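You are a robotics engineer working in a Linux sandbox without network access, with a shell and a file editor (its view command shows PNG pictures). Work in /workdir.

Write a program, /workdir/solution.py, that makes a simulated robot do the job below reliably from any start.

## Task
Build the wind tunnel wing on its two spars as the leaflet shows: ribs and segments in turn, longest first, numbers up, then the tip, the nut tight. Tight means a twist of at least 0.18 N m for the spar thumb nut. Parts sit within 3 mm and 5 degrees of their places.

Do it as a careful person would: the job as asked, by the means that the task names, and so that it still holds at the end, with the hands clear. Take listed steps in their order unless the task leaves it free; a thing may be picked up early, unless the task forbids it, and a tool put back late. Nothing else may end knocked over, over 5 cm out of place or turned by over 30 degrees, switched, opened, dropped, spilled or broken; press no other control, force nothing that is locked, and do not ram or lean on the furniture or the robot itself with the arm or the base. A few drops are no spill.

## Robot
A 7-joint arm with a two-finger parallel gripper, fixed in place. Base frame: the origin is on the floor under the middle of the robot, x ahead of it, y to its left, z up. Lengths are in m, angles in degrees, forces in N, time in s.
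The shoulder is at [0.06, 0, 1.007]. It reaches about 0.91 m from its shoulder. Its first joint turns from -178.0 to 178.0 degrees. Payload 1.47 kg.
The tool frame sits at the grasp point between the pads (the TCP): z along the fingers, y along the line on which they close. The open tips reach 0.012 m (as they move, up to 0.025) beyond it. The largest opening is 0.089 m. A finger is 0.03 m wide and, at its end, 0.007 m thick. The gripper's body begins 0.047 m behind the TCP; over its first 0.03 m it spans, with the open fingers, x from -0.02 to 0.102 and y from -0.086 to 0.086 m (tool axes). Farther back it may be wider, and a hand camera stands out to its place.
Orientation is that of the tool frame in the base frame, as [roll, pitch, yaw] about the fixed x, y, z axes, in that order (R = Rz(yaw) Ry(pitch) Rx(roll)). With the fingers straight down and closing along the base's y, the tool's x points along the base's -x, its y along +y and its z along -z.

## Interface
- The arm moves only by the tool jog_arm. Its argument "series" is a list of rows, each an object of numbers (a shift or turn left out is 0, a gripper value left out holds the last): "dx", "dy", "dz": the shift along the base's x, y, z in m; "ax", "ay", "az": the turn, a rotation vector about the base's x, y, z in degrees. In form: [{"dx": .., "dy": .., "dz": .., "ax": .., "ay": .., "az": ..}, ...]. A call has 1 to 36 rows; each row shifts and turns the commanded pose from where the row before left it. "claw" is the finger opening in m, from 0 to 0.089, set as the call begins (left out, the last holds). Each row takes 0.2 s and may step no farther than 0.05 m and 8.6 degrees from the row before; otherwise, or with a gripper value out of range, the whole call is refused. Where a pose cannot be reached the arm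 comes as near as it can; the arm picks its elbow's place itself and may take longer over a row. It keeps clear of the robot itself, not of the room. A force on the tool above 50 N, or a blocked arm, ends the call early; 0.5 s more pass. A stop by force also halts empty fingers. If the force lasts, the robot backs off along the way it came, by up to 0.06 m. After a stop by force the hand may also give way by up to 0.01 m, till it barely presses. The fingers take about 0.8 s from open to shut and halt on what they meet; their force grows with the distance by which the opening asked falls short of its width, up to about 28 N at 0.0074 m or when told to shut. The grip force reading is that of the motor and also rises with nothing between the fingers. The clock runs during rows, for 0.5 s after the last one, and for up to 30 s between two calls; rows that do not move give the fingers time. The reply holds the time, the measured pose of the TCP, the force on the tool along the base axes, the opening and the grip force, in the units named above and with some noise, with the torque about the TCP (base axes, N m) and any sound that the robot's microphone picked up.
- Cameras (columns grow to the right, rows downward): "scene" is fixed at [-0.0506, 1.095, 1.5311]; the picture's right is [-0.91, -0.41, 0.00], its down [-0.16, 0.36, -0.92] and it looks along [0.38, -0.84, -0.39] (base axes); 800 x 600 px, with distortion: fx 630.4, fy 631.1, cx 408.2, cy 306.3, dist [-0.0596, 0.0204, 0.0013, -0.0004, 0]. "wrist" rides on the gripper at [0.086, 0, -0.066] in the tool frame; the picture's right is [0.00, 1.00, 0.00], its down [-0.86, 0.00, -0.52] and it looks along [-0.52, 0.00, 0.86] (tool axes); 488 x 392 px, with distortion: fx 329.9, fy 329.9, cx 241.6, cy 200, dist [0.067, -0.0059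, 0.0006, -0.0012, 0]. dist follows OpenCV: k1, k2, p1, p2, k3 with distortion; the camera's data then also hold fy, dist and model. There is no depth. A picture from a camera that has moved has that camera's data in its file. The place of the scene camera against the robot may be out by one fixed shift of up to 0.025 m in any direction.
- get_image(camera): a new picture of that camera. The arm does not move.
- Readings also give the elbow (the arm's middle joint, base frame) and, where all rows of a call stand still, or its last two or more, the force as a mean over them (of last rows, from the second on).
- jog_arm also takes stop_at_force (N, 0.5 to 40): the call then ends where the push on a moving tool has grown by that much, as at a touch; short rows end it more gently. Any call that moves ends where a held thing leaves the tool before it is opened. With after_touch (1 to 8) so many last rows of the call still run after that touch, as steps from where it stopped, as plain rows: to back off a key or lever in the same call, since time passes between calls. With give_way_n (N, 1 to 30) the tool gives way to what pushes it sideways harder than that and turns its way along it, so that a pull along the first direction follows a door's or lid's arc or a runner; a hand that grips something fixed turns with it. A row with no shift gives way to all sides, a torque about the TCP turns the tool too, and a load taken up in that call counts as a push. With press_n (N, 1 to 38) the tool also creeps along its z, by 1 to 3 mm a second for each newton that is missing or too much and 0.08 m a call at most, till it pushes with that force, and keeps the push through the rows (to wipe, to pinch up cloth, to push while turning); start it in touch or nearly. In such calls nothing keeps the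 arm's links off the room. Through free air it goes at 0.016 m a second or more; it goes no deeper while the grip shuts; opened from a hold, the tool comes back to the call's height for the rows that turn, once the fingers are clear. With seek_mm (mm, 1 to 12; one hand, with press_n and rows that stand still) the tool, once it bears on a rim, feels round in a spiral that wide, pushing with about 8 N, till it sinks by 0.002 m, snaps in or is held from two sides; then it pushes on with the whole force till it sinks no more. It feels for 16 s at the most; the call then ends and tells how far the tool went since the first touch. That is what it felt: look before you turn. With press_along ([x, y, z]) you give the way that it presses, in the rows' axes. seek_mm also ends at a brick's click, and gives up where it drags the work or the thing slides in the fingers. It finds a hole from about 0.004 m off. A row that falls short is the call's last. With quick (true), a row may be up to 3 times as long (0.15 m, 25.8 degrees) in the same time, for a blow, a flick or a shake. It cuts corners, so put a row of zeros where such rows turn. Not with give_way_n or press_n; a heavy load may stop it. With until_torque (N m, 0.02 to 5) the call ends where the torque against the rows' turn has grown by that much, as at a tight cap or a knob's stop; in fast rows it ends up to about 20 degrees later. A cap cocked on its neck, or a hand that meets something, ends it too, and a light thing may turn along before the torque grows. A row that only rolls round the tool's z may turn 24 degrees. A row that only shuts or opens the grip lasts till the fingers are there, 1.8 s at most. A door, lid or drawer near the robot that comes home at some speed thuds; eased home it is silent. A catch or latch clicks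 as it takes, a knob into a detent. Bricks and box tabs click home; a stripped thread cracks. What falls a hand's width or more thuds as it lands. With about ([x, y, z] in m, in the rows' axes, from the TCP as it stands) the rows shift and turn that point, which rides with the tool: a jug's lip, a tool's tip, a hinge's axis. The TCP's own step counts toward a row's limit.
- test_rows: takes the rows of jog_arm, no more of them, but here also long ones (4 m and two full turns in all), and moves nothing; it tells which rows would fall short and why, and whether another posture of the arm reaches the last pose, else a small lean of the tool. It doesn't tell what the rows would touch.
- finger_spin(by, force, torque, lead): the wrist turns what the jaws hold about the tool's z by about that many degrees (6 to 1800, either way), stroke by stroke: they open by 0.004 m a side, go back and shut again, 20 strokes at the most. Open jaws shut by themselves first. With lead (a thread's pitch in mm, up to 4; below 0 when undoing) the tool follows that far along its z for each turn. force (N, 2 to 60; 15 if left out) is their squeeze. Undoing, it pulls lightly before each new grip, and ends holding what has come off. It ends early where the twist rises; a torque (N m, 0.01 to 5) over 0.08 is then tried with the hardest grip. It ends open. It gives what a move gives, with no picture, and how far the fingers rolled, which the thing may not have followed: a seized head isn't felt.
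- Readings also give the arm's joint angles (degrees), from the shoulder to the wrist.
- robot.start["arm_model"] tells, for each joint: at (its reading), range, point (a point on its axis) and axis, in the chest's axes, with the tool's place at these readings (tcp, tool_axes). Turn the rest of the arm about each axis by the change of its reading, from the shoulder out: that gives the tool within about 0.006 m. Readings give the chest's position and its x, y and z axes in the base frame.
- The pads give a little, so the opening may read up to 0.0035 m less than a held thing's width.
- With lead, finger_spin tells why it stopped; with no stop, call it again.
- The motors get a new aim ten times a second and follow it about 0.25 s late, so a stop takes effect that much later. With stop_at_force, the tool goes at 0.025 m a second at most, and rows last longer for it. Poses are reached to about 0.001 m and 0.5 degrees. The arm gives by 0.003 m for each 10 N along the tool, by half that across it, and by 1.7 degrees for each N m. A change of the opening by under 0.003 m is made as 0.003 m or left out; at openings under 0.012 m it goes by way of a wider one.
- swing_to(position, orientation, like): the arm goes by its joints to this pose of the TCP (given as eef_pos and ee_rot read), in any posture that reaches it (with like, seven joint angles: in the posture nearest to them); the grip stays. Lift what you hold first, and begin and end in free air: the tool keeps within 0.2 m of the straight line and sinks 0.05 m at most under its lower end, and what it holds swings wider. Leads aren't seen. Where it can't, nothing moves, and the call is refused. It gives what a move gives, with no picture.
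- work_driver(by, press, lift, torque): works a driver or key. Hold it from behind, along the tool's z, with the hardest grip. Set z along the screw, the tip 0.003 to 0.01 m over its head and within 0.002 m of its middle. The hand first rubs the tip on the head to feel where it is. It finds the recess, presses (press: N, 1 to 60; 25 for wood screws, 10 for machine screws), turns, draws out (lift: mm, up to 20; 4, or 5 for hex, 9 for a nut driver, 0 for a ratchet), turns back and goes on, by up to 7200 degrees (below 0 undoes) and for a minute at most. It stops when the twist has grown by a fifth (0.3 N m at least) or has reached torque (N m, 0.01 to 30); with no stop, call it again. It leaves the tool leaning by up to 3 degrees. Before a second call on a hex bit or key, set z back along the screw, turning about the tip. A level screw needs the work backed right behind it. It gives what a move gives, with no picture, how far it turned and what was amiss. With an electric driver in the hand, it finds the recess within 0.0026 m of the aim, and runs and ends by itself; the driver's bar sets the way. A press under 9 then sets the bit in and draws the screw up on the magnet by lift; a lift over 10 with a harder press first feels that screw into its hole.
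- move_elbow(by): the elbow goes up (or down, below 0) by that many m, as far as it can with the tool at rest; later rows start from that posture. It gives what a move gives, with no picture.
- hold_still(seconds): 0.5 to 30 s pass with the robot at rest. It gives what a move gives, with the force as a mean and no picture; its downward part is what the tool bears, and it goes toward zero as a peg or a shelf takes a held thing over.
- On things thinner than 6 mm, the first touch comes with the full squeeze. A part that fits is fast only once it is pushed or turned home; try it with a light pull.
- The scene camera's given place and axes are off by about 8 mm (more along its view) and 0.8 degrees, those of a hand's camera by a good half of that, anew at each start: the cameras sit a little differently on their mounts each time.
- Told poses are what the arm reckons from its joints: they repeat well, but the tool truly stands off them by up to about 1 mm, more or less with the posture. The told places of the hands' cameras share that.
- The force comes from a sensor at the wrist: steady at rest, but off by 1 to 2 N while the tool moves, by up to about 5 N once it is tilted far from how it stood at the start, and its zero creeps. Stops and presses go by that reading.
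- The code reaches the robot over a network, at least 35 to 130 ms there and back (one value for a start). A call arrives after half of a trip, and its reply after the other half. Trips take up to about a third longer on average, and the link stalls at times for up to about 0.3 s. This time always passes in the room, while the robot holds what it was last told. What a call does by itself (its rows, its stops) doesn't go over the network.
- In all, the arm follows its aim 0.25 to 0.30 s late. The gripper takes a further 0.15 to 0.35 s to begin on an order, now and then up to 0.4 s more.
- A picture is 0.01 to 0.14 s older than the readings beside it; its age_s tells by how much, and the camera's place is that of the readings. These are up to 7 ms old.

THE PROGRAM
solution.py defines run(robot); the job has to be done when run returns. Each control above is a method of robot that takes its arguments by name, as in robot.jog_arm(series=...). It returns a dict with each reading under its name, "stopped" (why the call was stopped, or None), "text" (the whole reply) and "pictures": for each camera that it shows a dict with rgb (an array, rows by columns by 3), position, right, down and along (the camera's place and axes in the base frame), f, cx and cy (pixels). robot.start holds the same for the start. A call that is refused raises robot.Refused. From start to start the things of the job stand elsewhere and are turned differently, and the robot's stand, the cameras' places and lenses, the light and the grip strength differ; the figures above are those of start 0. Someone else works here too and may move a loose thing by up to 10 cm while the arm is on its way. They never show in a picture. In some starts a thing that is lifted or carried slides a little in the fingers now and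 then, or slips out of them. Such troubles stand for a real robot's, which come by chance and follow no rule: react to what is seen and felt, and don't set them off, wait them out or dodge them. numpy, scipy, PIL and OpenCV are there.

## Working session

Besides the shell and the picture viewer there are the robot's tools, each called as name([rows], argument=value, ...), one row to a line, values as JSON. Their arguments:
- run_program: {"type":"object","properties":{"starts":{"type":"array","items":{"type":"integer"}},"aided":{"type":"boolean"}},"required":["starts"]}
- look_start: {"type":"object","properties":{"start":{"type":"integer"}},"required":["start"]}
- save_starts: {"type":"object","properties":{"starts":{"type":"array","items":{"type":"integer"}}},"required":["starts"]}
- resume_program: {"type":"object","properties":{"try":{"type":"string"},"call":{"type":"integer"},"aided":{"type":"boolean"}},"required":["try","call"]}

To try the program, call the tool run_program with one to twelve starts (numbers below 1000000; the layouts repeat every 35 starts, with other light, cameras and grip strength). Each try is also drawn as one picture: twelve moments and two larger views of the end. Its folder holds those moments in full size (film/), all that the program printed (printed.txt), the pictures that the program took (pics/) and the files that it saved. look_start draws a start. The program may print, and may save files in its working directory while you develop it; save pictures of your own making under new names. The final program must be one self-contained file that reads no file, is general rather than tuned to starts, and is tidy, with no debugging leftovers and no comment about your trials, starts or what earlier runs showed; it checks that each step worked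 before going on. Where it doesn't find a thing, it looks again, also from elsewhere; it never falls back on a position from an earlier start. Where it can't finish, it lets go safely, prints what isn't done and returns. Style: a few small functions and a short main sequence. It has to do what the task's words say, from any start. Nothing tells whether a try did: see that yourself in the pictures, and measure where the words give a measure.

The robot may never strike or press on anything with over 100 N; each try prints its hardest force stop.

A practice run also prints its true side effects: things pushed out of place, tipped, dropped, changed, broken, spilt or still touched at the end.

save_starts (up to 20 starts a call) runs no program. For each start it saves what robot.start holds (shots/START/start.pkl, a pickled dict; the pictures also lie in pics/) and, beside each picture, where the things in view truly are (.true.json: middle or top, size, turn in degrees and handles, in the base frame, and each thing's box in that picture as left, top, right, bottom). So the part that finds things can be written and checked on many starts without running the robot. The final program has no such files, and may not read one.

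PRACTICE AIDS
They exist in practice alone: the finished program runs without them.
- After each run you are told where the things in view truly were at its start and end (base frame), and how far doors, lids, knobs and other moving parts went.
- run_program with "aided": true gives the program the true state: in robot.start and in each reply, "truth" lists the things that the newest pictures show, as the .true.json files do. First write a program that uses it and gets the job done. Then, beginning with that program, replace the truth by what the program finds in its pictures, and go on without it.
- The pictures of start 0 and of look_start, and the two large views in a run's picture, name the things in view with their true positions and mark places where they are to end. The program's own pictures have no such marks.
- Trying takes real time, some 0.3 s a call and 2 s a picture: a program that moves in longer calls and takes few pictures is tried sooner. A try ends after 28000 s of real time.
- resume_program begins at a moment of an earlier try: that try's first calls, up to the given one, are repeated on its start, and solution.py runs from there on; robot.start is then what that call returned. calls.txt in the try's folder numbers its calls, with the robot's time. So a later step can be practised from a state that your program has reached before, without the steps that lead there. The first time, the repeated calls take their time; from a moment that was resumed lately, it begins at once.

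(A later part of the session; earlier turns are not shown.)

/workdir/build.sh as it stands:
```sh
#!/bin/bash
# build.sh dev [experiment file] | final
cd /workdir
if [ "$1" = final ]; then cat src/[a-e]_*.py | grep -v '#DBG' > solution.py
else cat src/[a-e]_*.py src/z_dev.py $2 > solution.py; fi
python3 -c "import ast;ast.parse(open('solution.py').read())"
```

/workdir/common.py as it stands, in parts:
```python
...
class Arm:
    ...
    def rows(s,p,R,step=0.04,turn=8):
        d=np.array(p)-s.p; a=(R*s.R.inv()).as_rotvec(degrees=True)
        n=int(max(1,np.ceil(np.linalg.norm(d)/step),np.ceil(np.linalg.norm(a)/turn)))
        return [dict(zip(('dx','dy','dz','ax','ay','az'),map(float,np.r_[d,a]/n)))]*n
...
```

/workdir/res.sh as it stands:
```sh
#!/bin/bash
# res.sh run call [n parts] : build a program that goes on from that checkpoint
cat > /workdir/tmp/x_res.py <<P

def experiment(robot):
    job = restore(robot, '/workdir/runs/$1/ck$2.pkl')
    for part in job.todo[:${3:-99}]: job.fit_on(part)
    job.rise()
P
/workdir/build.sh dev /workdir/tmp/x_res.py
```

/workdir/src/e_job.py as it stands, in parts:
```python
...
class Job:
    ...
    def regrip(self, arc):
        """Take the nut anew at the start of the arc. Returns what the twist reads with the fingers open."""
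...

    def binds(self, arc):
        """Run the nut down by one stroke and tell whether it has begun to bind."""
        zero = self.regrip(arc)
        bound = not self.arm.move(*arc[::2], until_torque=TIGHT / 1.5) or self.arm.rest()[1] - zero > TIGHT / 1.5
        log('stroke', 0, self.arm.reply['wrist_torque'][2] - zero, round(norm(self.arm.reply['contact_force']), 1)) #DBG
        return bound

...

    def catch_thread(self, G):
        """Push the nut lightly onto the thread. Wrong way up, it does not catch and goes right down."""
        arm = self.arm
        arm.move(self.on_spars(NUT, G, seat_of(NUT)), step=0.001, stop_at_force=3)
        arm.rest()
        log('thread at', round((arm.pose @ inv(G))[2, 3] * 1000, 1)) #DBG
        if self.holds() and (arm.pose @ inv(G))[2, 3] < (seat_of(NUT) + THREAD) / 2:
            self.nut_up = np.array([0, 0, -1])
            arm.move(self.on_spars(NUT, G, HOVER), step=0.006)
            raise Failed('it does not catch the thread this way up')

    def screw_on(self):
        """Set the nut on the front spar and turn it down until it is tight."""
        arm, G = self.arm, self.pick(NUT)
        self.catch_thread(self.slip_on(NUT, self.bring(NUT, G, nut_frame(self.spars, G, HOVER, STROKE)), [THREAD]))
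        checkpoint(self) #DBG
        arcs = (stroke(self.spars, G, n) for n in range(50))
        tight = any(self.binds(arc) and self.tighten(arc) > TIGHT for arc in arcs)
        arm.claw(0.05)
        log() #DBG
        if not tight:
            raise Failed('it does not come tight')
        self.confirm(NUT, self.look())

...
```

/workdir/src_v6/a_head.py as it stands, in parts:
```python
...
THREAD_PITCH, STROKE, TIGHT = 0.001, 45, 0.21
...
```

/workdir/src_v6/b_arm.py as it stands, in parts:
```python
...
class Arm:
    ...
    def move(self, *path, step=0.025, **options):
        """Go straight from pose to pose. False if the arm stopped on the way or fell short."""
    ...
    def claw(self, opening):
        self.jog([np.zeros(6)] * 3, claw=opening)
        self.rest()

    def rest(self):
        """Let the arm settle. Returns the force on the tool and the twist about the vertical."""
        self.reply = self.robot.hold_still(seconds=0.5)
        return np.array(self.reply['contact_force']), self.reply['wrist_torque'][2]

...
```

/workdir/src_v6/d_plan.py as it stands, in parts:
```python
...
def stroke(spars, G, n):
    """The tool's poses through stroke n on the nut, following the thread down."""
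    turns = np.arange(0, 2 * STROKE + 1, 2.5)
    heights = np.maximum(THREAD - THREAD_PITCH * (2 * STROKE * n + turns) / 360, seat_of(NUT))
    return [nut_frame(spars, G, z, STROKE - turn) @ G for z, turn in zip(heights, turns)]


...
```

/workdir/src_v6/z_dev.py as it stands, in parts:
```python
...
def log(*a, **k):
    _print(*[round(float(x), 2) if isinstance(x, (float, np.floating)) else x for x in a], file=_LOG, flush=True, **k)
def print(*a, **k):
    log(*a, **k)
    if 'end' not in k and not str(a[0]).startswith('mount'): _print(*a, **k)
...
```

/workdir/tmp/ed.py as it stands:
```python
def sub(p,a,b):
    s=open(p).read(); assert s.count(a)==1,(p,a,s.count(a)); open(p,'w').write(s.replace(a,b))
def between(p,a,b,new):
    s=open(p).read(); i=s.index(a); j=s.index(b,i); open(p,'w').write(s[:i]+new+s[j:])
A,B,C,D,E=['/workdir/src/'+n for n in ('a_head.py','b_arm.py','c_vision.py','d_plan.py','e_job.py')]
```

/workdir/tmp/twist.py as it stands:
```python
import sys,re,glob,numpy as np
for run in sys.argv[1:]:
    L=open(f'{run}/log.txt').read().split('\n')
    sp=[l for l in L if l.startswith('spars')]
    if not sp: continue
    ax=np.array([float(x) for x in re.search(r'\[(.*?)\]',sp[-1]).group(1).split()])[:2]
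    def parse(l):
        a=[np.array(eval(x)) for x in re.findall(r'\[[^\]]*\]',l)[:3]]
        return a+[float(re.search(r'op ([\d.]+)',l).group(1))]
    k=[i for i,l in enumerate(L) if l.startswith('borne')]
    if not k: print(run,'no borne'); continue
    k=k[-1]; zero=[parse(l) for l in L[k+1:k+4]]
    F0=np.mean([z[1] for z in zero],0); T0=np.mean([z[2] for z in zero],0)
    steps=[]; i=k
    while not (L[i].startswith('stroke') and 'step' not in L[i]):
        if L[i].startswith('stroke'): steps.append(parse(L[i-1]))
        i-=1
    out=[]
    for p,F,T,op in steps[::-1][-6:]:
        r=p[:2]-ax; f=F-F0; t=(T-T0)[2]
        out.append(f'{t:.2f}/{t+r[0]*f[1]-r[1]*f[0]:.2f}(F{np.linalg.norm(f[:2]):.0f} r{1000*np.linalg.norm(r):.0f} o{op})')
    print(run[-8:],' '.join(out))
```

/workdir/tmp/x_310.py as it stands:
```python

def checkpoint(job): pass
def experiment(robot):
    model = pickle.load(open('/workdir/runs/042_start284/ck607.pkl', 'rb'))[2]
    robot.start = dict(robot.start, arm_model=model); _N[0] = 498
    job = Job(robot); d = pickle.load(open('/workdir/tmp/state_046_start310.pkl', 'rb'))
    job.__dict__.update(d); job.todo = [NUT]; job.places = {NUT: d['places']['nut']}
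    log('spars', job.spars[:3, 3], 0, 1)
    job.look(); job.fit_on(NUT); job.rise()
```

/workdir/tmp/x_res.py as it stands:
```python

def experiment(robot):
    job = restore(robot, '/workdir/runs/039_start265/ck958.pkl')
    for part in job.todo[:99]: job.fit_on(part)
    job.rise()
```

```bash
cd /workdir && python3 - <<'E'
import glob,re,numpy as np
sd=[];rows=[]
for f in sorted(glob.glob('runs/03[5-9]_*/log.txt')+glob.glob('runs/04*/log.txt')):
    L=open(f,errors='ignore').read().split('\n')
    k=[i for i,l in enumerate(L) if l.startswith('borne')]
    if not k: continue
    tz=lambda l: eval(re.findall(r'\[[^\]]*\]',l)[2])[2]
    for i in k: sd.append(np.var([tz(L[j]) for j in (i-1,i+1,i+2,i+3)],ddof=1))
    free=[float(l.split()[2]) for l in L if l.startswith('stroke') and 'step' not in l][:20]
    g=[float(re.search(r'op [\d.]+ ([\d.]+)',L[j-1])[1]) for j,l in enumerate(L) if l.startswith('stroke')]
    rows.append((np.median(free),np.median(g),[float(L[i].split()[1]) for i in k],f.split('/')[1][-3:]))
print('noise',np.sqrt(np.mean(sd)))
for r in sorted(rows,key=lambda r:r[1]): print('%s d%.2f g%.1f'%(r[3],r[0],r[1]),r[2],end=' | ')
E
```

```text
noise 0.006417980694149538
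281 d-0.01 g20.9 [0.21] | 283 d0.02 g22.8 [0.31] | 262 d0.01 g22.9 [0.33] | 291 d0.01 g22.9 [0.24] | 266 d-0.01 g23.9 [0.23] | 279 d0.01 g23.9 [0.28] | 260 d-0.02 g24.0 [0.26] | 264 d-0.01 g26.8 [0.3] | 280 d0.00 g26.9 [0.29] | 287 d-0.01 g27.8 [0.34] | 263 d0.00 g27.8 [0.3] | 272 d0.01 g27.8 [0.26] | 256 d0.01 g27.9 [0.26] | 257 d-0.01 g27.9 [0.23] | 252 d0.02 g27.9 [0.34] | 268 d-0.01 g27.9 [0.25] | 270 d-0.01 g27.9 [0.22] | 286 d-0.01 g27.9 [0.25] | 288 d-0.01 g27.9 [0.32] | 289 d0.00 g27.9 [0.27] | 290 d0.00 g27.9 [0.26] | 284 d0.01 g27.9 [0.3] | 310 d0.11 g27.9 [0.04, 0.05, 0.04, -0.01, 0.26] | 254 d-0.01 g27.9 [0.34] | 273 d-0.01 g27.9 [0.32] | 282 d-0.01 g27.9 [0.22] | 251 d0.00 g28.0 [0.36] | 255 d-0.01 g28.0 [0.3] | 265 d-0.01 g28.0 [0.32] | 284 d0.01 g28.0 [0.35] | 285 d-0.05 g28.0 [0.23] | 
```

```bash
cd /workdir/tmp && python3 - <<'P'
from ed import *
between(E,"    def binds(self, arc):","    def catch_thread",'''    def idle_drift(self, arc):
        """How the twist reading changes along the arc with open fingers, as it does when the hand is slanted."""
        self.arm.claw(0.037)
        stops, readings = range(0, len(arc), 6), []
        for stop in stops:
            self.arm.move(arc[stop])
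            readings.append(self.arm.rest()[1])
        curve = np.polyval(np.polyfit(stops, readings, 2), range(len(arc)))
        log('drift', np.round(readings, 2), (curve - curve[0])[::6].round(2)) #DBG
        return curve - curve[0]

    def binds(self, arc, drift):
        """Run the nut down by one stroke and tell whether it has begun to bind."""
        zero, limit = self.regrip(arc) + drift[-1], TIGHT / 1.5
        bound = not self.arm.move(*arc[::2], until_torque=limit) or self.arm.rest()[1] - zero > limit
        log('stroke', 0, self.arm.reply['wrist_torque'][2] - zero, round(norm(self.arm.reply['contact_force']), 1)) #DBG
        return bound

    def tighten(self, arc, drift):
        """Turn the nut in small steps until it is well tight or the fingers slip. Returns the twist it bore."""
        zero, peak = self.regrip(arc), -np.inf
        for T, idle in zip(arc, drift):
            self.arm.move(T)
            twist = self.arm.rest()[1] - idle
            log('stroke', 0, twist - zero, 'step') #DBG
            peak = max(peak, twist)
            if twist - zero > 1.6 * TIGHT or (peak - zero > TIGHT and twist < peak - 0.06):
                break
        self.arm.claw(0.037)
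        log('borne', peak + idle - self.arm.reply['wrist_torque'][2]) #DBG
        return peak - np.mean([self.arm.rest()[1] - idle for _ in range(3)])

''')
sub(E,"""        arcs = (stroke(self.spars, G, n) for n in range(50))
        tight = any(self.binds(arc) and self.tighten(arc) > TIGHT for arc in arcs)
""","""        arcs = [stroke(self.spars, G, n) for n in range(50)]
        drift = self.idle_drift(arcs[0])
        tight = any(self.binds(arc, drift) and self.tighten(arc, drift) > TIGHT for arc in arcs)
""")
P
cd .. && ./build.sh dev tmp/x_310.py; grep -a CHECKPOINT runs/042_start285/log.txt | tail -4
```

```text
CHECKPOINT 555
CHECKPOINT 582
CHECKPOINT 608
CHECKPOINT 852
```

resume_program(try="046_start310", call=498)

```text
start 310: the program ran to its end; ended at 1395 s after 310 calls; force stops 0; side effects: none; picture: runs/048_start310/film.png
truly, at the start (base frame, m): first wing rib middle [0.512, 0.197, 0.746], turned -5.0 degrees; first wing segment middle [0.533, -0.146, 0.74], turned 20.0 degrees; second wing rib middle [0.523, 0.315, 0.746], turned -5.0 degrees; second wing segment middle [0.541, -0.407, 0.741], turned 0.0 degrees; third wing rib middle [0.497, 0.021, 0.746], turned -5.0 degrees; third wing segment middle [0.531, -0.327, 0.74], turned 0.0 degrees; fourth wing rib middle [0.507, 0.138, 0.746], turned -5.0 degrees; fourth wing segment middle [0.567, -0.492, 0.74], turned -2.0 degrees; fifth wing rib middle [0.491, -0.038, 0.746], turned -5.0 degrees; fifth wing segment middle [0.693, -0.292, 0.74], turned -3.0 degrees; sixth wing rib middle [0.502, 0.08, 0.746], turned -5.0 degrees; sixth wing segment middle [0.549, -0.255, 0.74], turned -158.0 degrees; seventh wing rib middle [0.517, 0.256, 0.746], turned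 -5.0 degrees; seventh wing segment middle [0.699, -0.441, 0.74], turned 116.0 degrees; wing tip middle [0.635, 0.18, 0.736], turned 87.0 degrees; spar thumb nut middle [0.759, -0.196, 0.737], turned 107.0 degrees
truly, at the end (base frame, m): first wing rib middle [0.701, -0.07, 0.75], turned -90.0 degrees; first wing segment middle [0.702, -0.07, 0.763], turned -89.0 degrees; second wing rib middle [0.701, -0.068, 0.776], turned -90.0 degrees; second wing segment middle [0.702, -0.068, 0.789], turned -90.0 degrees; third wing rib middle [0.701, -0.066, 0.802], turned -90.0 degrees; third wing segment middle [0.701, -0.066, 0.815], turned -90.0 degrees; fourth wing rib middle [0.701, -0.064, 0.828], turned -90.0 degrees; fourth wing segment middle [0.701, -0.064, 0.841], turned -90.0 degrees; fifth wing rib middle [0.701, -0.062, 0.854], turned -90.0 degrees; fifth wing segment middle [0.701, -0.062, 0.867], turned -90.0 degrees; sixth wing rib middle [0.701, -0.06, 0.88], turned -90.0 degrees; sixth wing segment middle [0.701, -0.06, 0.893], turned -90.0 degrees; seventh wing rib middle [0.701, -0.058, 0.906], turned -90.0 degrees; seventh wing segment middle [0.701, -0.058, 0.919], turned -90.0 degrees; wing tip middle [0.701, -0.056, 0.935], turned -90.0 degrees; spar thumb nut middle [0.701, -0.035, 0.948], turned 128.0 degrees
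```

```bash
cd /workdir && r=$(ls runs | tail -1); ./ev.sh $r | cut -c1-1500; python3 tmp/twist.py runs/$r
```

```text
|spars [0.7014 -0.0347 0.938] 0 1
nut [12 -21 -0] -46|s0.84|s0.84|high road 1.02|held [-0.2 -0.5 -0.7] [0.2 -0.4 0.2] 0.66|y[-0.6 0]|thread at 947.7|drift [-0.05 -0.06 -0.02 -0.01 0.04 0.04 0.03] [0 0.03 0.05 0.07 0.08 0.1 0.11] -2 1 3 -2 -2 -3 2 1 -2 -2 -1 4 -3 -3 3 1 6 0 1 -3 -2 -2 3 -4 2 -2 0 !762:18: torque grew by amount asked; commanded p 5 -3s -1s -4s -11s -6s -16s -24s -23s -23s -30s -16s 5s 12s 29s 17s|borne 0.29|seated -0.9 0.62 0.82 1.0
start310 -0.32/-0.29(F3 r11 o25.6) -0.18/-0.14(F5 r11 o25.2) 0.03/0.06(F3 r11 o24.8) 0.11/0.15(F4 r11 o25.2) 0.28/0.30(F1 r11 o25.6) 0.16/0.19(F3 r11 o26.0)
```

```bash
cd /workdir && ./res.sh 042_start285 582
```

```text
(no output)
```

resume_program(try="042_start285", call=582)

```text
start 285: the program ran to its end; ended at 1566 s after 323 calls; force stops 0; side effects: none; picture: runs/049_start285/film.png
truly, at the start (base frame, m): first wing rib middle [0.544, 0.329, 0.746], turned 1.0 degrees; first wing segment middle [0.53, -0.088, 0.74], turned -3.0 degrees; second wing rib middle [0.542, 0.447, 0.746], turned 1.0 degrees; second wing segment middle [0.595, -0.327, 0.741], turned 0.0 degrees; third wing rib middle [0.548, 0.152, 0.746], turned 1.0 degrees; third wing segment middle [0.685, -0.213, 0.74], turned 49.0 degrees; fourth wing rib middle [0.546, 0.27, 0.746], turned 1.0 degrees; fourth wing segment middle [0.489, -0.392, 0.74], turned 0.0 degrees; fifth wing rib middle [0.549, 0.093, 0.746], turned 1.0 degrees; fifth wing segment middle [0.488, -0.016, 0.74], turned 10.0 degrees; sixth wing rib middle [0.547, 0.211, 0.746], turned 1.0 degrees; sixth wing segment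 middle [0.517, -0.23, 0.74], turned 27.0 degrees; seventh wing rib middle [0.543, 0.388, 0.746], turned 1.0 degrees; seventh wing segment middle [0.525, -0.154, 0.74], turned -13.0 degrees; wing tip middle [0.541, 0.038, 0.736], turned 1.0 degrees; spar thumb nut middle [0.73, -0.093, 0.737], turned -165.0 degrees
truly, at the end (base frame, m): first wing rib middle [0.701, 0.03, 0.75], turned -90.0 degrees; first wing segment middle [0.701, 0.03, 0.763], turned -90.0 degrees; second wing rib middle [0.702, 0.031, 0.776], turned -88.0 degrees; second wing segment middle [0.701, 0.032, 0.789], turned -90.0 degrees; third wing rib middle [0.701, 0.034, 0.802], turned -90.0 degrees; third wing segment middle [0.701, 0.034, 0.815], turned -90.0 degrees; fourth wing rib middle [0.701, 0.036, 0.828], turned -90.0 degrees; fourth wing segment middle [0.701, 0.035, 0.841], turned -89.0 degrees; fifth wing rib middle [0.701, 0.037, 0.854], turned -89.0 degrees; fifth wing segment middle [0.7, 0.038, 0.867], turned -90.0 degrees; sixth wing rib middle [0.701, 0.04, 0.88], turned -90.0 degrees; sixth wing segment middle [0.701, 0.04, 0.893], turned -90.0 degrees; seventh wing rib middle [0.702, 0.042, 0.906], turned -90.0 degrees; seventh wing segment middle [0.701, 0.042, 0.919], turned -90.0 degrees; wing tip middle [0.702, 0.044, 0.935], turned -90.0 degrees; spar thumb nut middle [0.701, 0.065, 0.948], turned -144.0 degrees
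```

```bash
cd /workdir && r=$(ls runs | tail -1); ./ev.sh $r | cut -c1-1500; ./build.sh final && cp solution.py tmp/final_v7.py && rm -rf src_v7 && cp -r src src_v7 && diff tmp/final_v6.py solution.py | grep -c '^[<>]'; grep -c 'DBG\|checkpoint\|log(' solution.py
```

```text
nut [5 -7 -0] -45|s0.84|s0.86|askew [1.3 -2.1 0]|high road 0.9|held [-0.4 -0.6 -0] [-0.2 0.6 -0] 0.77|B954.1|y[-0.8 -0.9]|B952.2|y[-0.2 -1.1]|thread at 947.3|ck612|drift [0 0 -0.02 -0.02 -0.04 -0.04 -0.05] [0 -0.01 -0.02 -0.03 -0.04 -0.05 -0.05] -1 2 3 1 2 1 1 -2 2 -1 -1 -1 0 -3 1 3 2 0 2 -2 1 1 -3 1 -3 2 -4 !851:19: torque grew by amount asked; commanded p -1 19s 18s 12s 15s 7s 6s 3s -3s -4s -6s 5s -14s -16s -19s -18s 8s 21s 32s 18s|borne 0.32|seated -0.5 0.64 1.0 0.18|ck904
29
0
```

run_program(starts=[315,316,317,318,319,320,321,322,323,324,325,326])

```text
start 315: the program ran to its end; ended at 1448 s after 825 calls; force stops 0; side effects: none; picture: runs/050_start315/film.png
truly, at the start (base frame, m): first wing rib middle [0.607, 0.303, 0.746], turned -2.0 degrees; first wing segment middle [0.543, -0.254, 0.74], turned -77.0 degrees; second wing rib middle [0.611, 0.42, 0.746], turned -2.0 degrees; second wing segment middle [0.74, -0.109, 0.741], turned 166.0 degrees; third wing rib middle [0.6, 0.126, 0.746], turned -2.0 degrees; third wing segment middle [0.747, -0.189, 0.74], turned -6.0 degrees; fourth wing rib middle [0.605, 0.244, 0.746], turned -2.0 degrees; fourth wing segment middle [0.646, -0.382, 0.74], turned -1.0 degrees; fifth wing rib middle [0.598, 0.067, 0.746], turned -2.0 degrees; fifth wing segment middle [0.56, -0.012, 0.741], turned 21.0 degrees; sixth wing rib middle [0.602, 0.185, 0.746], turned -2.0 degrees; sixth wing segment middle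 [0.632, -0.265, 0.74], turned 97.0 degrees; seventh wing rib middle [0.609, 0.361, 0.746], turned -2.0 degrees; seventh wing segment middle [0.778, -0.312, 0.74], turned -80.0 degrees; wing tip middle [0.479, 0.17, 0.736], turned -107.0 degrees; spar thumb nut middle [0.487, -0.097, 0.737], turned -109.0 degrees
truly, at the end (base frame, m): first wing rib middle [0.752, 0.03, 0.75], turned -90.0 degrees; first wing segment middle [0.751, 0.03, 0.763], turned -90.0 degrees; second wing rib middle [0.752, 0.032, 0.776], turned -88.0 degrees; second wing segment middle [0.751, 0.032, 0.789], turned -90.0 degrees; third wing rib middle [0.751, 0.034, 0.802], turned -90.0 degrees; third wing segment middle [0.751, 0.033, 0.815], turned -88.0 degrees; fourth wing rib middle [0.751, 0.036, 0.828], turned -90.0 degrees; fourth wing segment middle [0.751, 0.036, 0.841], turned -91.0 degrees; fifth wing rib middle [0.751, 0.038, 0.854], turned -90.0 degrees; fifth wing segment middle [0.751, 0.038, 0.867], turned -90.0 degrees; sixth wing rib middle [0.751, 0.04, 0.88], turned -88.0 degrees; sixth wing segment middle [0.752, 0.039, 0.893], turned -90.0 degrees; seventh wing rib middle [0.751, 0.042, 0.906], turned -90.0 degrees; seventh wing segment middle [0.751, 0.042, 0.919], turned -90.0 degrees; wing tip middle [0.751, 0.044, 0.935], turned -90.0 degrees; spar thumb nut middle [0.751, 0.065, 0.948], turned -38.0 degrees

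start 316: the program ran to its end; ended at 1344 s after 781 calls; force stops 0; side effects: none; picture: runs/050_start316/film.png
truly, at the start (base frame, m): first wing rib middle [0.483, 0.133, 0.746], turned 5.0 degrees; first wing segment middle [0.491, -0.255, 0.74], turned 5.0 degrees; second wing rib middle [0.473, 0.251, 0.746], turned 5.0 degrees; second wing segment middle [0.465, -0.527, 0.741], turned 25.0 degrees; third wing rib middle [0.498, -0.043, 0.746], turned 5.0 degrees; third wing segment middle [0.648, -0.438, 0.74], turned -140.0 degrees; fourth wing rib middle [0.488, 0.075, 0.746], turned 5.0 degrees; fourth wing segment middle [0.501, -0.614, 0.74], turned 5.0 degrees; fifth wing rib middle [0.503, -0.102, 0.746], turned 5.0 degrees; fifth wing segment middle [0.654, -0.298, 0.74], turned -177.0 degrees; sixth wing rib middle [0.493, 0.016, 0.746], turned 5.0 degrees; sixth wing segment middle [0.489, -0.398, 0.74], turned 172.0 degrees; seventh wing rib middle [0.478, 0.192, 0.746], turned 5.0 degrees; seventh wing segment middle [0.495, -0.335, 0.74], turned -7.0 degrees; wing tip middle [0.517, -0.168, 0.736], turned 14.0 degrees; spar thumb nut middle [0.385, -0.165, 0.737], turned 170.0 degrees
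truly, at the end (base frame, m): first wing rib middle [0.651, -0.171, 0.75], turned -89.0 degrees; first wing segment middle [0.65, -0.171, 0.763], turned -92.0 degrees; second wing rib middle [0.651, -0.169, 0.776], turned -92.0 degrees; second wing segment middle [0.651, -0.169, 0.789], turned -92.0 degrees; third wing rib middle [0.651, -0.166, 0.802], turned -89.0 degrees; third wing segment middle [0.651, -0.166, 0.815], turned -91.0 degrees; fourth wing rib middle [0.651, -0.164, 0.828], turned -91.0 degrees; fourth wing segment middle [0.65, -0.165, 0.841], turned -91.0 degrees; fifth wing rib middle [0.651, -0.163, 0.854], turned -91.0 degrees; fifth wing segment middle [0.651, -0.162, 0.867], turned -90.0 degrees; sixth wing rib middle [0.651, -0.16, 0.88], turned -90.0 degrees; sixth wing segment middle [0.651, -0.16, 0.893], turned -91.0 degrees; seventh wing rib middle [0.651, -0.158, 0.906], turned -90.0 degrees; seventh wing segment middle [0.651, -0.158, 0.919], turned -90.0 degrees; wing tip middle [0.651, -0.156, 0.935], turned -90.0 degrees; spar thumb nut middle [0.651, -0.135, 0.948], turned -115.0 degrees

start 317: the program ran to its end; ended at 1344 s after 772 calls; force stops 0; side effects: none; picture: runs/050_start317/film.png
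truly, at the start (base frame, m): first wing rib middle [0.491, 0.188, 0.746], turned 0.0 degrees; first wing segment middle [0.39, -0.137, 0.74], turned 86.0 degrees; second wing rib middle [0.49, 0.306, 0.746], turned 0.0 degrees; second wing segment middle [0.572, -0.458, 0.741], turned -179.0 degrees; third wing rib middle [0.492, 0.011, 0.746], turned 0.0 degrees; third wing segment middle [0.481, -0.363, 0.74], turned 21.0 degrees; fourth wing rib middle [0.491, 0.129, 0.746], turned 0.0 degrees; fourth wing segment middle [0.479, -0.523, 0.74], turned 1.0 degrees; fifth wing rib middle [0.492, -0.048, 0.746], turned 0.0 degrees; fifth wing segment middle [0.613, -0.258, 0.74], turned -6.0 degrees; sixth wing rib middle [0.491, 0.07, 0.746], turned 0.0 degrees; sixth wing segment middle [0.528, -0.18, 0.74], turned 5.0 degrees; seventh wing rib middle [0.49, 0.247, 0.746], turned 0.0 degrees; seventh wing segment middle [0.44, -0.287, 0.74], turned 10.0 degrees; wing tip middle [0.607, -0.353, 0.736], turned -117.0 degrees; spar thumb nut middle [0.437, -0.45, 0.737], turned 65.0 degrees
truly, at the end (base frame, m): first wing rib middle [0.651, -0.121, 0.75], turned -90.0 degrees; first wing segment middle [0.651, -0.121, 0.763], turned -90.0 degrees; second wing rib middle [0.651, -0.119, 0.776], turned -90.0 degrees; second wing segment middle [0.651, -0.119, 0.789], turned -90.0 degrees; third wing rib middle [0.651, -0.117, 0.802], turned -90.0 degrees; third wing segment middle [0.651, -0.117, 0.815], turned -90.0 degrees; fourth wing rib middle [0.65, -0.115, 0.828], turned -90.0 degrees; fourth wing segment middle [0.651, -0.114, 0.841], turned -89.0 degrees; fifth wing rib middle [0.651, -0.112, 0.854], turned -89.0 degrees; fifth wing segment middle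 [0.651, -0.112, 0.867], turned -91.0 degrees; sixth wing rib middle [0.651, -0.11, 0.88], turned -91.0 degrees; sixth wing segment middle [0.651, -0.11, 0.893], turned -90.0 degrees; seventh wing rib middle [0.651, -0.108, 0.906], turned -90.0 degrees; seventh wing segment middle [0.651, -0.108, 0.919], turned -90.0 degrees; wing tip middle [0.651, -0.106, 0.935], turned -90.0 degrees; spar thumb nut middle [0.651, -0.085, 0.948], turned 156.0 degrees

start 318: the program ran to its end; ended at 1463 s after 821 calls; force stops 0; side effects: none; picture: runs/050_start318/film.png
truly, at the start (base frame, m): first wing rib middle [0.476, 0.236, 0.746], turned -5.0 degrees; first wing segment middle [0.386, -0.277, 0.74], turned -90.0 degrees; second wing rib middle [0.486, 0.353, 0.746], turned -5.0 degrees; second wing segment middle [0.47, -0.423, 0.741], turned -1.0 degrees; third wing rib middle [0.461, 0.059, 0.746], turned -5.0 degrees; third wing segment middle [0.554, -0.282, 0.74], turned -4.0 degrees; fourth wing rib middle [0.471, 0.177, 0.746], turned -5.0 degrees; fourth wing segment middle [0.532, -0.486, 0.74], turned -174.0 degrees; fifth wing rib middle [0.456, 0.001, 0.746], turned -5.0 degrees; fifth wing segment middle [0.508, -0.154, 0.74], turned -148.0 degrees; sixth wing rib middle [0.466, 0.118, 0.746], turned -5.0 degrees; sixth wing segment middle [0.493, -0.356, 0.74], turned -6.0 degrees; seventh wing rib middle [0.481, 0.295, 0.746], turned -5.0 degrees; seventh wing segment middle [0.657, -0.418, 0.74], turned -86.0 degrees; wing tip middle [0.636, -0.2, 0.736], turned 32.0 degrees; spar thumb nut middle [0.498, -0.074, 0.737], turned 61.0 degrees
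truly, at the end (base frame, m): first wing segment middle [0.651, -0.07, 0.763], turned -89.0 degrees; seventh wing rib middle [0.481, 0.295, 0.746], turned -5.0 degrees; seventh wing segment middle [0.657, -0.418, 0.74], turned -86.0 degrees; rib board middle [0.471, 0.177, 0.737], turned -95.0 degrees
rib 160: it is not to be seen
rib 160: it is not to be seen
rib 106: it is not to be seen
rib 106: it is not to be seen
rib 106: it is not to be seen
rib 106: it is not to be seen
rib 106: it is not to be seen
rib 106: it is not to be seen
rib 106: it is not to be seen
rib 106: it is not to be seen
Stopped: rib 106 could not be put on. Not done: rib 106, segment 106, tip, nut.

start 319: the program ran to its end; ended at 1422 s after 803 calls; force stops 0; side effects: none; picture: runs/050_start319/film.png
truly, at the start (base frame, m): first wing rib middle [0.421, 0.139, 0.746], turned -4.0 degrees; first wing segment middle [0.448, -0.276, 0.74], turned -3.0 degrees; second wing rib middle [0.43, 0.256, 0.746], turned -4.0 degrees; second wing segment middle [0.527, -0.5, 0.741], turned -176.0 degrees; third wing rib middle [0.409, -0.038, 0.746], turned -4.0 degrees; third wing segment middle [0.442, -0.405, 0.74], turned -3.0 degrees; fourth wing rib middle [0.417, 0.08, 0.746], turned -4.0 degrees; fourth wing segment middle [0.446, -0.576, 0.74], turned -8.0 degrees; fifth wing rib middle [0.405, -0.097, 0.746], turned -4.0 degrees; fifth wing segment middle [0.424, -0.209, 0.741], turned 2.0 degrees; sixth wing rib middle [0.413, 0.021, 0.746], turned -4.0 degrees; sixth wing segment middle [0.601, -0.333, 0.74], turned 115.0 degrees; seventh wing rib middle [0.426, 0.197, 0.746], turned -4.0 degrees; seventh wing segment middle [0.497, -0.346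, 0.74], turned 175.0 degrees; wing tip middle [0.406, -0.158, 0.736], turned -6.0 degrees; spar thumb nut middle [0.523, -0.196, 0.737], turned -64.0 degrees
truly, at the end (base frame, m): first wing rib middle [0.6, -0.171, 0.75], turned -91.0 degrees; first wing segment middle [0.601, -0.17, 0.763], turned -90.0 degrees; second wing rib middle [0.601, -0.168, 0.776], turned -90.0 degrees; second wing segment middle [0.601, -0.168, 0.789], turned -90.0 degrees; third wing rib middle [0.601, -0.167, 0.802], turned -90.0 degrees; third wing segment middle [0.601, -0.166, 0.815], turned -90.0 degrees; fourth wing rib middle [0.601, -0.164, 0.828], turned -90.0 degrees; fourth wing segment middle [0.601, -0.164, 0.841], turned -90.0 degrees; fifth wing rib middle [0.601, -0.162, 0.854], turned -90.0 degrees; fifth wing segment middle [0.601, -0.162, 0.867], turned -89.0 degrees; sixth wing rib middle [0.602, -0.16, 0.88], turned -90.0 degrees; sixth wing segment middle [0.601, -0.16, 0.893], turned -90.0 degrees; seventh wing rib middle [0.601, -0.158, 0.906], turned -90.0 degrees; seventh wing segment middle [0.601, -0.158, 0.919], turned -90.0 degrees; wing tip middle [0.601, -0.156, 0.935], turned -90.0 degrees; spar thumb nut middle [0.601, -0.135, 0.948], turned -45.0 degrees

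start 320: the program ran to its end; ended at 1484 s after 868 calls; force stops 0; side effects: none; picture: runs/050_start320/film.png
truly, at the start (base frame, m): first wing rib middle [0.544, 0.329, 0.746], turned 1.0 degrees; first wing segment middle [0.53, -0.088, 0.74], turned -3.0 degrees; second wing rib middle [0.542, 0.447, 0.746], turned 1.0 degrees; second wing segment middle [0.595, -0.327, 0.741], turned 0.0 degrees; third wing rib middle [0.548, 0.152, 0.746], turned 1.0 degrees; third wing segment middle [0.685, -0.213, 0.74], turned 49.0 degrees; fourth wing rib middle [0.546, 0.27, 0.746], turned 1.0 degrees; fourth wing segment middle [0.489, -0.392, 0.74], turned 0.0 degrees; fifth wing rib middle [0.549, 0.093, 0.746], turned 1.0 degrees; fifth wing segment middle [0.488, -0.016, 0.74], turned 10.0 degrees; sixth wing rib middle [0.547, 0.211, 0.746], turned 1.0 degrees; sixth wing segment middle [0.517, -0.23, 0.74], turned 27.0 degrees; seventh wing rib middle [0.543, 0.388, 0.746], turned 1.0 degrees; seventh wing segment middle [0.525, -0.154, 0.74], turned -13.0 degrees; wing tip middle [0.541, 0.038, 0.736], turned 1.0 degrees; spar thumb nut middle [0.73, -0.093, 0.737], turned -165.0 degrees
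truly, at the end (base frame, m): first wing rib middle [0.701, 0.03, 0.75], turned -89.0 degrees; first wing segment middle [0.7, 0.03, 0.763], turned -91.0 degrees; second wing rib middle [0.701, 0.032, 0.776], turned -91.0 degrees; second wing segment middle [0.701, 0.032, 0.789], turned -91.0 degrees; third wing rib middle [0.701, 0.034, 0.802], turned -91.0 degrees; third wing segment middle [0.701, 0.034, 0.815], turned -91.0 degrees; fourth wing rib middle [0.701, 0.036, 0.828], turned -89.0 degrees; fourth wing segment middle [0.701, 0.036, 0.841], turned -90.0 degrees; fifth wing rib middle [0.701, 0.038, 0.854], turned -91.0 degrees; fifth wing segment middle [0.701, 0.038, 0.867], turned -90.0 degrees; sixth wing rib middle [0.701, 0.04, 0.88], turned -90.0 degrees; sixth wing segment middle [0.701, 0.04, 0.893], turned -89.0 degrees; seventh wing rib middle [0.701, 0.042, 0.906], turned -90.0 degrees; seventh wing segment middle [0.701, 0.042, 0.919], turned -90.0 degrees; wing tip middle [0.702, 0.044, 0.935], turned -90.0 degrees; spar thumb nut middle [0.701, 0.065, 0.948], turned -97.0 degrees
Looking again: the spars are not to be seen.
nut: it is no longer where it was

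start 321: the program ran to its end; ended at 1524 s after 861 calls; force stops 0; side effects: none; picture: runs/050_start321/film.png
truly, at the start (base frame, m): first wing rib middle [0.54, 0.281, 0.746], turned 3.0 degrees; first wing segment middle [0.531, -0.133, 0.74], turned 0.0 degrees; second wing rib middle [0.534, 0.399, 0.746], turned 3.0 degrees; second wing segment middle [0.54, -0.386, 0.741], turned -2.0 degrees; third wing rib middle [0.547, 0.105, 0.746], turned 3.0 degrees; third wing segment middle [0.694, -0.211, 0.74], turned -75.0 degrees; fourth wing rib middle [0.542, 0.222, 0.746], turned 3.0 degrees; fourth wing segment middle [0.528, -0.442, 0.74], turned 3.0 degrees; fifth wing rib middle [0.55, 0.046, 0.746], turned 3.0 degrees; fifth wing segment middle [0.497, -0.07, 0.741], turned 14.0 degrees; sixth wing rib middle [0.545, 0.164, 0.746], turned 3.0 degrees; sixth wing segment middle [0.523, -0.271, 0.74], turned -6.0 degrees; seventh wing rib middle [0.537, 0.34, 0.746], turned 3.0 degrees; seventh wing segment middle [0.564, -0.211, 0.74], turned -13.0 degrees; wing tip middle [0.558, -0.01, 0.736], turned -2.0 degrees; spar thumb nut middle [0.538, -0.324, 0.737], turned -58.0 degrees
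truly, at the end (base frame, m): first wing rib middle [0.701, -0.02, 0.75], turned -90.0 degrees; first wing segment middle [0.701, -0.02, 0.763], turned -89.0 degrees; second wing rib middle [0.701, -0.018, 0.776], turned -89.0 degrees; second wing segment middle [0.701, -0.018, 0.789], turned -89.0 degrees; third wing rib middle [0.701, -0.016, 0.802], turned -90.0 degrees; third wing segment middle [0.701, -0.017, 0.815], turned -90.0 degrees; fourth wing rib middle [0.701, -0.015, 0.828], turned -90.0 degrees; fourth wing segment middle [0.701, -0.014, 0.841], turned -90.0 degrees; fifth wing rib middle [0.701, -0.012, 0.854], turned -90.0 degrees; fifth wing segment middle [0.701, -0.012, 0.867], turned -90.0 degrees; sixth wing rib middle [0.701, -0.01, 0.88], turned -88.0 degrees; sixth wing segment middle [0.702, -0.01, 0.893], turned -90.0 degrees; seventh wing rib middle [0.701, -0.008, 0.906], turned -90.0 degrees; seventh wing segment middle [0.701, -0.008, 0.919], turned -90.0 degrees; wing tip middle [0.701, -0.006, 0.935], turned -90.0 degrees; spar thumb nut middle [0.701, 0.015, 0.948], turned 31.0 degrees
segment 160: the grip did not hold
segment 133: it is no longer where it was

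start 322: the program ran to its end; ended at 1522 s after 852 calls; force stops 0; side effects: none; picture: runs/050_start322/film.png
truly, at the start (base frame, m): first wing rib middle [0.534, 0.281, 0.746], turned 6.0 degrees; first wing segment middle [0.528, -0.142, 0.74], turned 2.0 degrees; second wing rib middle [0.521, 0.399, 0.746], turned 6.0 degrees; second wing segment middle [0.518, -0.372, 0.741], turned -2.0 degrees; third wing rib middle [0.554, 0.106, 0.746], turned 6.0 degrees; third wing segment middle [0.539, -0.22, 0.74], turned 15.0 degrees; fourth wing rib middle [0.541, 0.223, 0.746], turned 6.0 degrees; fourth wing segment middle [0.504, -0.443, 0.74], turned 7.0 degrees; fifth wing rib middle [0.56, 0.047, 0.746], turned 6.0 degrees; fifth wing segment middle [0.536, -0.078, 0.741], turned -2.0 degrees; sixth wing rib middle [0.547, 0.164, 0.746], turned 6.0 degrees; sixth wing segment middle [0.543, -0.292, 0.74], turned -5.0 degrees; seventh wing rib middle [0.528, 0.34, 0.746], turned 6.0 degrees; seventh wing segment middle [0.698, -0.316, 0.74], turned 75.0 degrees; wing tip middle [0.532, -0.024, 0.736], turned -1.0 degrees; spar thumb nut middle [0.679, -0.202, 0.737], turned -16.0 degrees
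truly, at the end (base frame, m): first wing rib middle [0.701, -0.02, 0.75], turned -90.0 degrees; first wing segment middle [0.702, -0.02, 0.763], turned -89.0 degrees; second wing rib middle [0.701, -0.018, 0.776], turned -89.0 degrees; second wing segment middle [0.701, -0.018, 0.789], turned -90.0 degrees; third wing rib middle [0.701, -0.016, 0.802], turned -91.0 degrees; third wing segment middle [0.701, -0.016, 0.815], turned -90.0 degrees; fourth wing rib middle [0.701, -0.014, 0.828], turned -90.0 degrees; fourth wing segment middle [0.701, -0.014, 0.841], turned -91.0 degrees; fifth wing rib middle [0.701, -0.012, 0.854], turned -89.0 degrees; fifth wing segment middle [0.701, -0.013, 0.867], turned -88.0 degrees; sixth wing rib middle [0.701, -0.01, 0.88], turned -89.0 degrees; sixth wing segment middle [0.701, -0.01, 0.893], turned -89.0 degrees; seventh wing rib middle [0.701, -0.008, 0.906], turned -90.0 degrees; seventh wing segment middle [0.701, -0.008, 0.919], turned -90.0 degrees; wing tip middle [0.701, -0.006, 0.935], turned -90.0 degrees; spar thumb nut middle [0.701, 0.015, 0.948], turned 57.0 degrees
segment 115: it is no longer where it was

start 323: the program ran to its end; ended at 1576 s after 906 calls; force stops 0; side effects: none; picture: runs/050_start323/film.png
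truly, at the start (base frame, m): first wing rib middle [0.563, 0.137, 0.746], turned 2.0 degrees; first wing segment middle [0.64, -0.29, 0.74], turned 4.0 degrees; second wing rib middle [0.559, 0.255, 0.746], turned 2.0 degrees; second wing segment middle [0.681, -0.553, 0.741], turned -73.0 degrees; third wing rib middle [0.57, -0.04, 0.746], turned 2.0 degrees; third wing segment middle [0.509, -0.361, 0.74], turned -14.0 degrees; fourth wing rib middle [0.566, 0.078, 0.746], turned 2.0 degrees; fourth wing segment middle [0.513, -0.559, 0.74], turned -176.0 degrees; fifth wing rib middle [0.573, -0.099, 0.746], turned 2.0 degrees; fifth wing segment middle [0.525, -0.226, 0.741], turned 1.0 degrees; sixth wing rib middle [0.568, 0.019, 0.746], turned 2.0 degrees; sixth wing segment middle [0.532, -0.448, 0.74], turned 1.0 degrees; seventh wing rib middle [0.561, 0.196, 0.746], turned 2.0 degrees; seventh wing segment middle [0.662, -0.375, 0.74], turned 139.0 degrees; wing tip middle [0.479, -0.168, 0.736], turned -179.0 degrees; spar thumb nut middle [0.464, -0.505, 0.737], turned 4.0 degrees
truly, at the end (base frame, m): first wing rib middle [0.702, -0.17, 0.75], turned -88.0 degrees; first wing segment middle [0.701, -0.17, 0.763], turned -90.0 degrees; second wing rib middle [0.7, -0.168, 0.776], turned -90.0 degrees; second wing segment middle [0.701, -0.168, 0.789], turned -90.0 degrees; third wing rib middle [0.701, -0.166, 0.802], turned -90.0 degrees; third wing segment middle [0.701, -0.167, 0.815], turned -90.0 degrees; fourth wing rib middle [0.701, -0.165, 0.828], turned -90.0 degrees; fourth wing segment middle [0.701, -0.164, 0.841], turned -90.0 degrees; fifth wing rib middle [0.701, -0.162, 0.854], turned -91.0 degrees; fifth wing segment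 middle [0.701, -0.162, 0.867], turned -91.0 degrees; sixth wing rib middle [0.701, -0.161, 0.88], turned -91.0 degrees; sixth wing segment middle [0.701, -0.16, 0.893], turned -90.0 degrees; seventh wing rib middle [0.701, -0.159, 0.906], turned -89.0 degrees; seventh wing segment middle [0.701, -0.159, 0.919], turned -90.0 degrees; wing tip middle [0.701, -0.156, 0.935], turned -90.0 degrees; spar thumb nut middle [0.701, -0.135, 0.948], turned 98.0 degrees
segment 124: it was lost or held up on the way

start 324: the program ran to its end; ended at 2364 s after 1344 calls; force stops 0; side effects: none; picture: runs/050_start324/film.png
truly, at the start (base frame, m): first wing rib middle [0.477, 0.311, 0.746], turned -7.0 degrees; first wing segment middle [0.495, -0.087, 0.74], turned 2.0 degrees; second wing rib middle [0.491, 0.429, 0.746], turned -7.0 degrees; second wing segment middle [0.649, -0.255, 0.741], turned -7.0 degrees; third wing rib middle [0.455, 0.136, 0.746], turned -7.0 degrees; third wing segment middle [0.476, -0.163, 0.74], turned 176.0 degrees; fourth wing rib middle [0.47, 0.253, 0.746], turned -7.0 degrees; fourth wing segment middle [0.443, -0.39, 0.74], turned 27.0 degrees; fifth wing rib middle [0.448, 0.077, 0.746], turned -7.0 degrees; fifth wing segment middle [0.441, 0.007, 0.741], turned -10.0 degrees; sixth wing rib middle [0.463, 0.194, 0.746], turned -7.0 degrees; sixth wing segment middle [0.45, -0.299, 0.74], turned 165.0 degrees; seventh wing rib middle [0.484, 0.37, 0.746], turned -7.0 degrees; seventh wing segment middle [0.672, -0.099, 0.74], turned -26.0 degrees; wing tip middle [0.655, 0.221, 0.736], turned -79.0 degrees; spar thumb nut middle [0.701, -0.374, 0.737], turned 99.0 degrees
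truly, at the end (base frame, m): first wing rib middle [0.651, 0.03, 0.75], turned -90.0 degrees; first wing segment middle [0.65, 0.03, 0.763], turned -91.0 degrees; second wing rib middle [0.651, 0.032, 0.776], turned -91.0 degrees; second wing segment middle [0.65, 0.032, 0.789], turned -91.0 degrees; third wing rib middle [0.651, 0.034, 0.802], turned -91.0 degrees; third wing segment middle [0.651, 0.034, 0.815], turned -91.0 degrees; fourth wing rib middle [0.651, 0.036, 0.828], turned -91.0 degrees; fourth wing segment middle [0.651, 0.035, 0.841], turned -90.0 degrees; fifth wing rib middle [0.652, 0.037, 0.854], turned -90.0 degrees; fifth wing segment middle [0.651, 0.037, 0.867], turned -90.0 degrees; sixth wing rib middle [0.651, 0.04, 0.88], turned -90.0 degrees; sixth wing segment middle [0.652, 0.04, 0.893], turned -90.0 degrees; seventh wing rib middle [0.651, 0.042, 0.906], turned -90.0 degrees; seventh wing segment middle [0.651, 0.042, 0.919], turned -90.0 degrees; wing tip middle [0.651, 0.044, 0.935], turned -90.0 degrees; spar thumb nut middle [0.651, 0.065, 0.948], turned -173.0 degrees
segment 115: the grip did not hold
segment 115: it does not lie so that it can be put on
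segment 115: it does not lie so that it can be put on
segment 115: the grip did not hold
segment 115: it was lost or held up on the way

start 325: the program ran to its end; ended at 1433 s after 803 calls; force stops 0; side effects: none; picture: runs/050_start325/film.png
truly, at the start (base frame, m): first wing rib middle [0.568, 0.232, 0.746], turned -6.0 degrees; first wing segment middle [0.596, -0.228, 0.74], turned -2.0 degrees; second wing rib middle [0.58, 0.349, 0.746], turned -6.0 degrees; second wing segment middle [0.565, -0.484, 0.741], turned 7.0 degrees; third wing rib middle [0.551, 0.056, 0.746], turned -6.0 degrees; third wing segment middle [0.613, -0.288, 0.74], turned 0.0 degrees; fourth wing rib middle [0.562, 0.173, 0.746], turned -6.0 degrees; fourth wing segment middle [0.748, -0.394, 0.74], turned -71.0 degrees; fifth wing rib middle [0.545, -0.003, 0.746], turned -6.0 degrees; fifth wing segment middle [0.561, -0.151, 0.741], turned 5.0 degrees; sixth wing rib middle [0.557, 0.115, 0.746], turned -6.0 degrees; sixth wing segment middle [0.627, -0.402, 0.74], turned -6.0 degrees; seventh wing rib middle [0.574, 0.291, 0.746], turned -6.0 degrees; seventh wing segment middle [0.74, -0.243, 0.74], turned -78.0 degrees; wing tip middle [0.546, -0.062, 0.736], turned -5.0 degrees; spar thumb nut middle [0.529, -0.358, 0.737], turned -82.0 degrees
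truly, at the end (base frame, m): first wing rib middle [0.752, -0.07, 0.75], turned -88.0 degrees; first wing segment middle [0.752, -0.07, 0.763], turned -88.0 degrees; second wing rib middle [0.751, -0.068, 0.776], turned -88.0 degrees; second wing segment middle [0.752, -0.068, 0.789], turned -88.0 degrees; third wing rib middle [0.752, -0.067, 0.802], turned -89.0 degrees; third wing segment middle [0.751, -0.066, 0.815], turned -90.0 degrees; fourth wing rib middle [0.751, -0.064, 0.828], turned -90.0 degrees; fourth wing segment middle [0.751, -0.065, 0.841], turned -91.0 degrees; fifth wing rib middle [0.751, -0.062, 0.854], turned -90.0 degrees; fifth wing segment middle [0.752, -0.062, 0.867], turned -89.0 degrees; sixth wing rib middle [0.751, -0.06, 0.88], turned -91.0 degrees; sixth wing segment middle [0.75, -0.06, 0.893], turned -91.0 degrees; seventh wing rib middle [0.751, -0.059, 0.906], turned -90.0 degrees; seventh wing segment middle [0.751, -0.059, 0.919], turned -90.0 degrees; wing tip middle [0.751, -0.057, 0.935], turned -90.0 degrees; spar thumb nut middle [0.751, -0.035, 0.948], turned 6.0 degrees

start 326: the program ran to its end; ended at 1413 s after 819 calls; force stops 0; side effects: none; picture: runs/050_start326/film.png
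truly, at the start (base frame, m): first wing rib middle [0.566, 0.282, 0.746], turned -1.0 degrees; first wing segment middle [0.565, -0.17, 0.74], turned -8.0 degrees; second wing rib middle [0.569, 0.4, 0.746], turned -1.0 degrees; second wing segment middle [0.68, -0.325, 0.741], turned -3.0 degrees; third wing rib middle [0.562, 0.105, 0.746], turned -1.0 degrees; third wing segment middle [0.569, -0.253, 0.74], turned -1.0 degrees; fourth wing rib middle [0.565, 0.223, 0.746], turned -1.0 degrees; fourth wing segment middle [0.554, -0.447, 0.74], turned 4.0 degrees; fifth wing rib middle [0.56, 0.046, 0.746], turned -1.0 degrees; fifth wing segment middle [0.611, -0.096, 0.741], turned 15.0 degrees; sixth wing rib middle [0.563, 0.164, 0.746], turned -1.0 degrees; sixth wing segment middle [0.516, -0.328, 0.74], turned 23.0 degrees; seventh wing rib middle [0.568, 0.341, 0.746], turned -1.0 degrees; seventh wing segment middle [0.759, -0.189, 0.74], turned -72.0 degrees; wing tip middle [0.542, -0.033, 0.736], turned 6.0 degrees; spar thumb nut middle [0.685, -0.197, 0.737], turned -175.0 degrees
truly, at the end (base frame, m): first wing rib middle [0.751, -0.02, 0.75], turned -91.0 degrees; first wing segment middle [0.751, -0.02, 0.763], turned -91.0 degrees; second wing rib middle [0.752, -0.019, 0.776], turned -89.0 degrees; second wing segment middle [0.751, -0.019, 0.789], turned -89.0 degrees; third wing rib middle [0.751, -0.017, 0.802], turned -91.0 degrees; third wing segment middle [0.751, -0.016, 0.815], turned -91.0 degrees; fourth wing rib middle [0.751, -0.015, 0.828], turned -91.0 degrees; fourth wing segment middle [0.751, -0.015, 0.841], turned -89.0 degrees; fifth wing rib middle [0.751, -0.013, 0.854], turned -89.0 degrees; fifth wing segment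 middle [0.751, -0.012, 0.867], turned -90.0 degrees; sixth wing rib middle [0.751, -0.011, 0.88], turned -90.0 degrees; sixth wing segment middle [0.751, -0.01, 0.893], turned -90.0 degrees; seventh wing rib middle [0.751, -0.008, 0.906], turned -90.0 degrees; seventh wing segment middle [0.751, -0.008, 0.919], turned -90.0 degrees; wing tip middle [0.751, -0.006, 0.935], turned -90.0 degrees; spar thumb nut middle [0.751, 0.015, 0.948], turned -102.0 degrees
```

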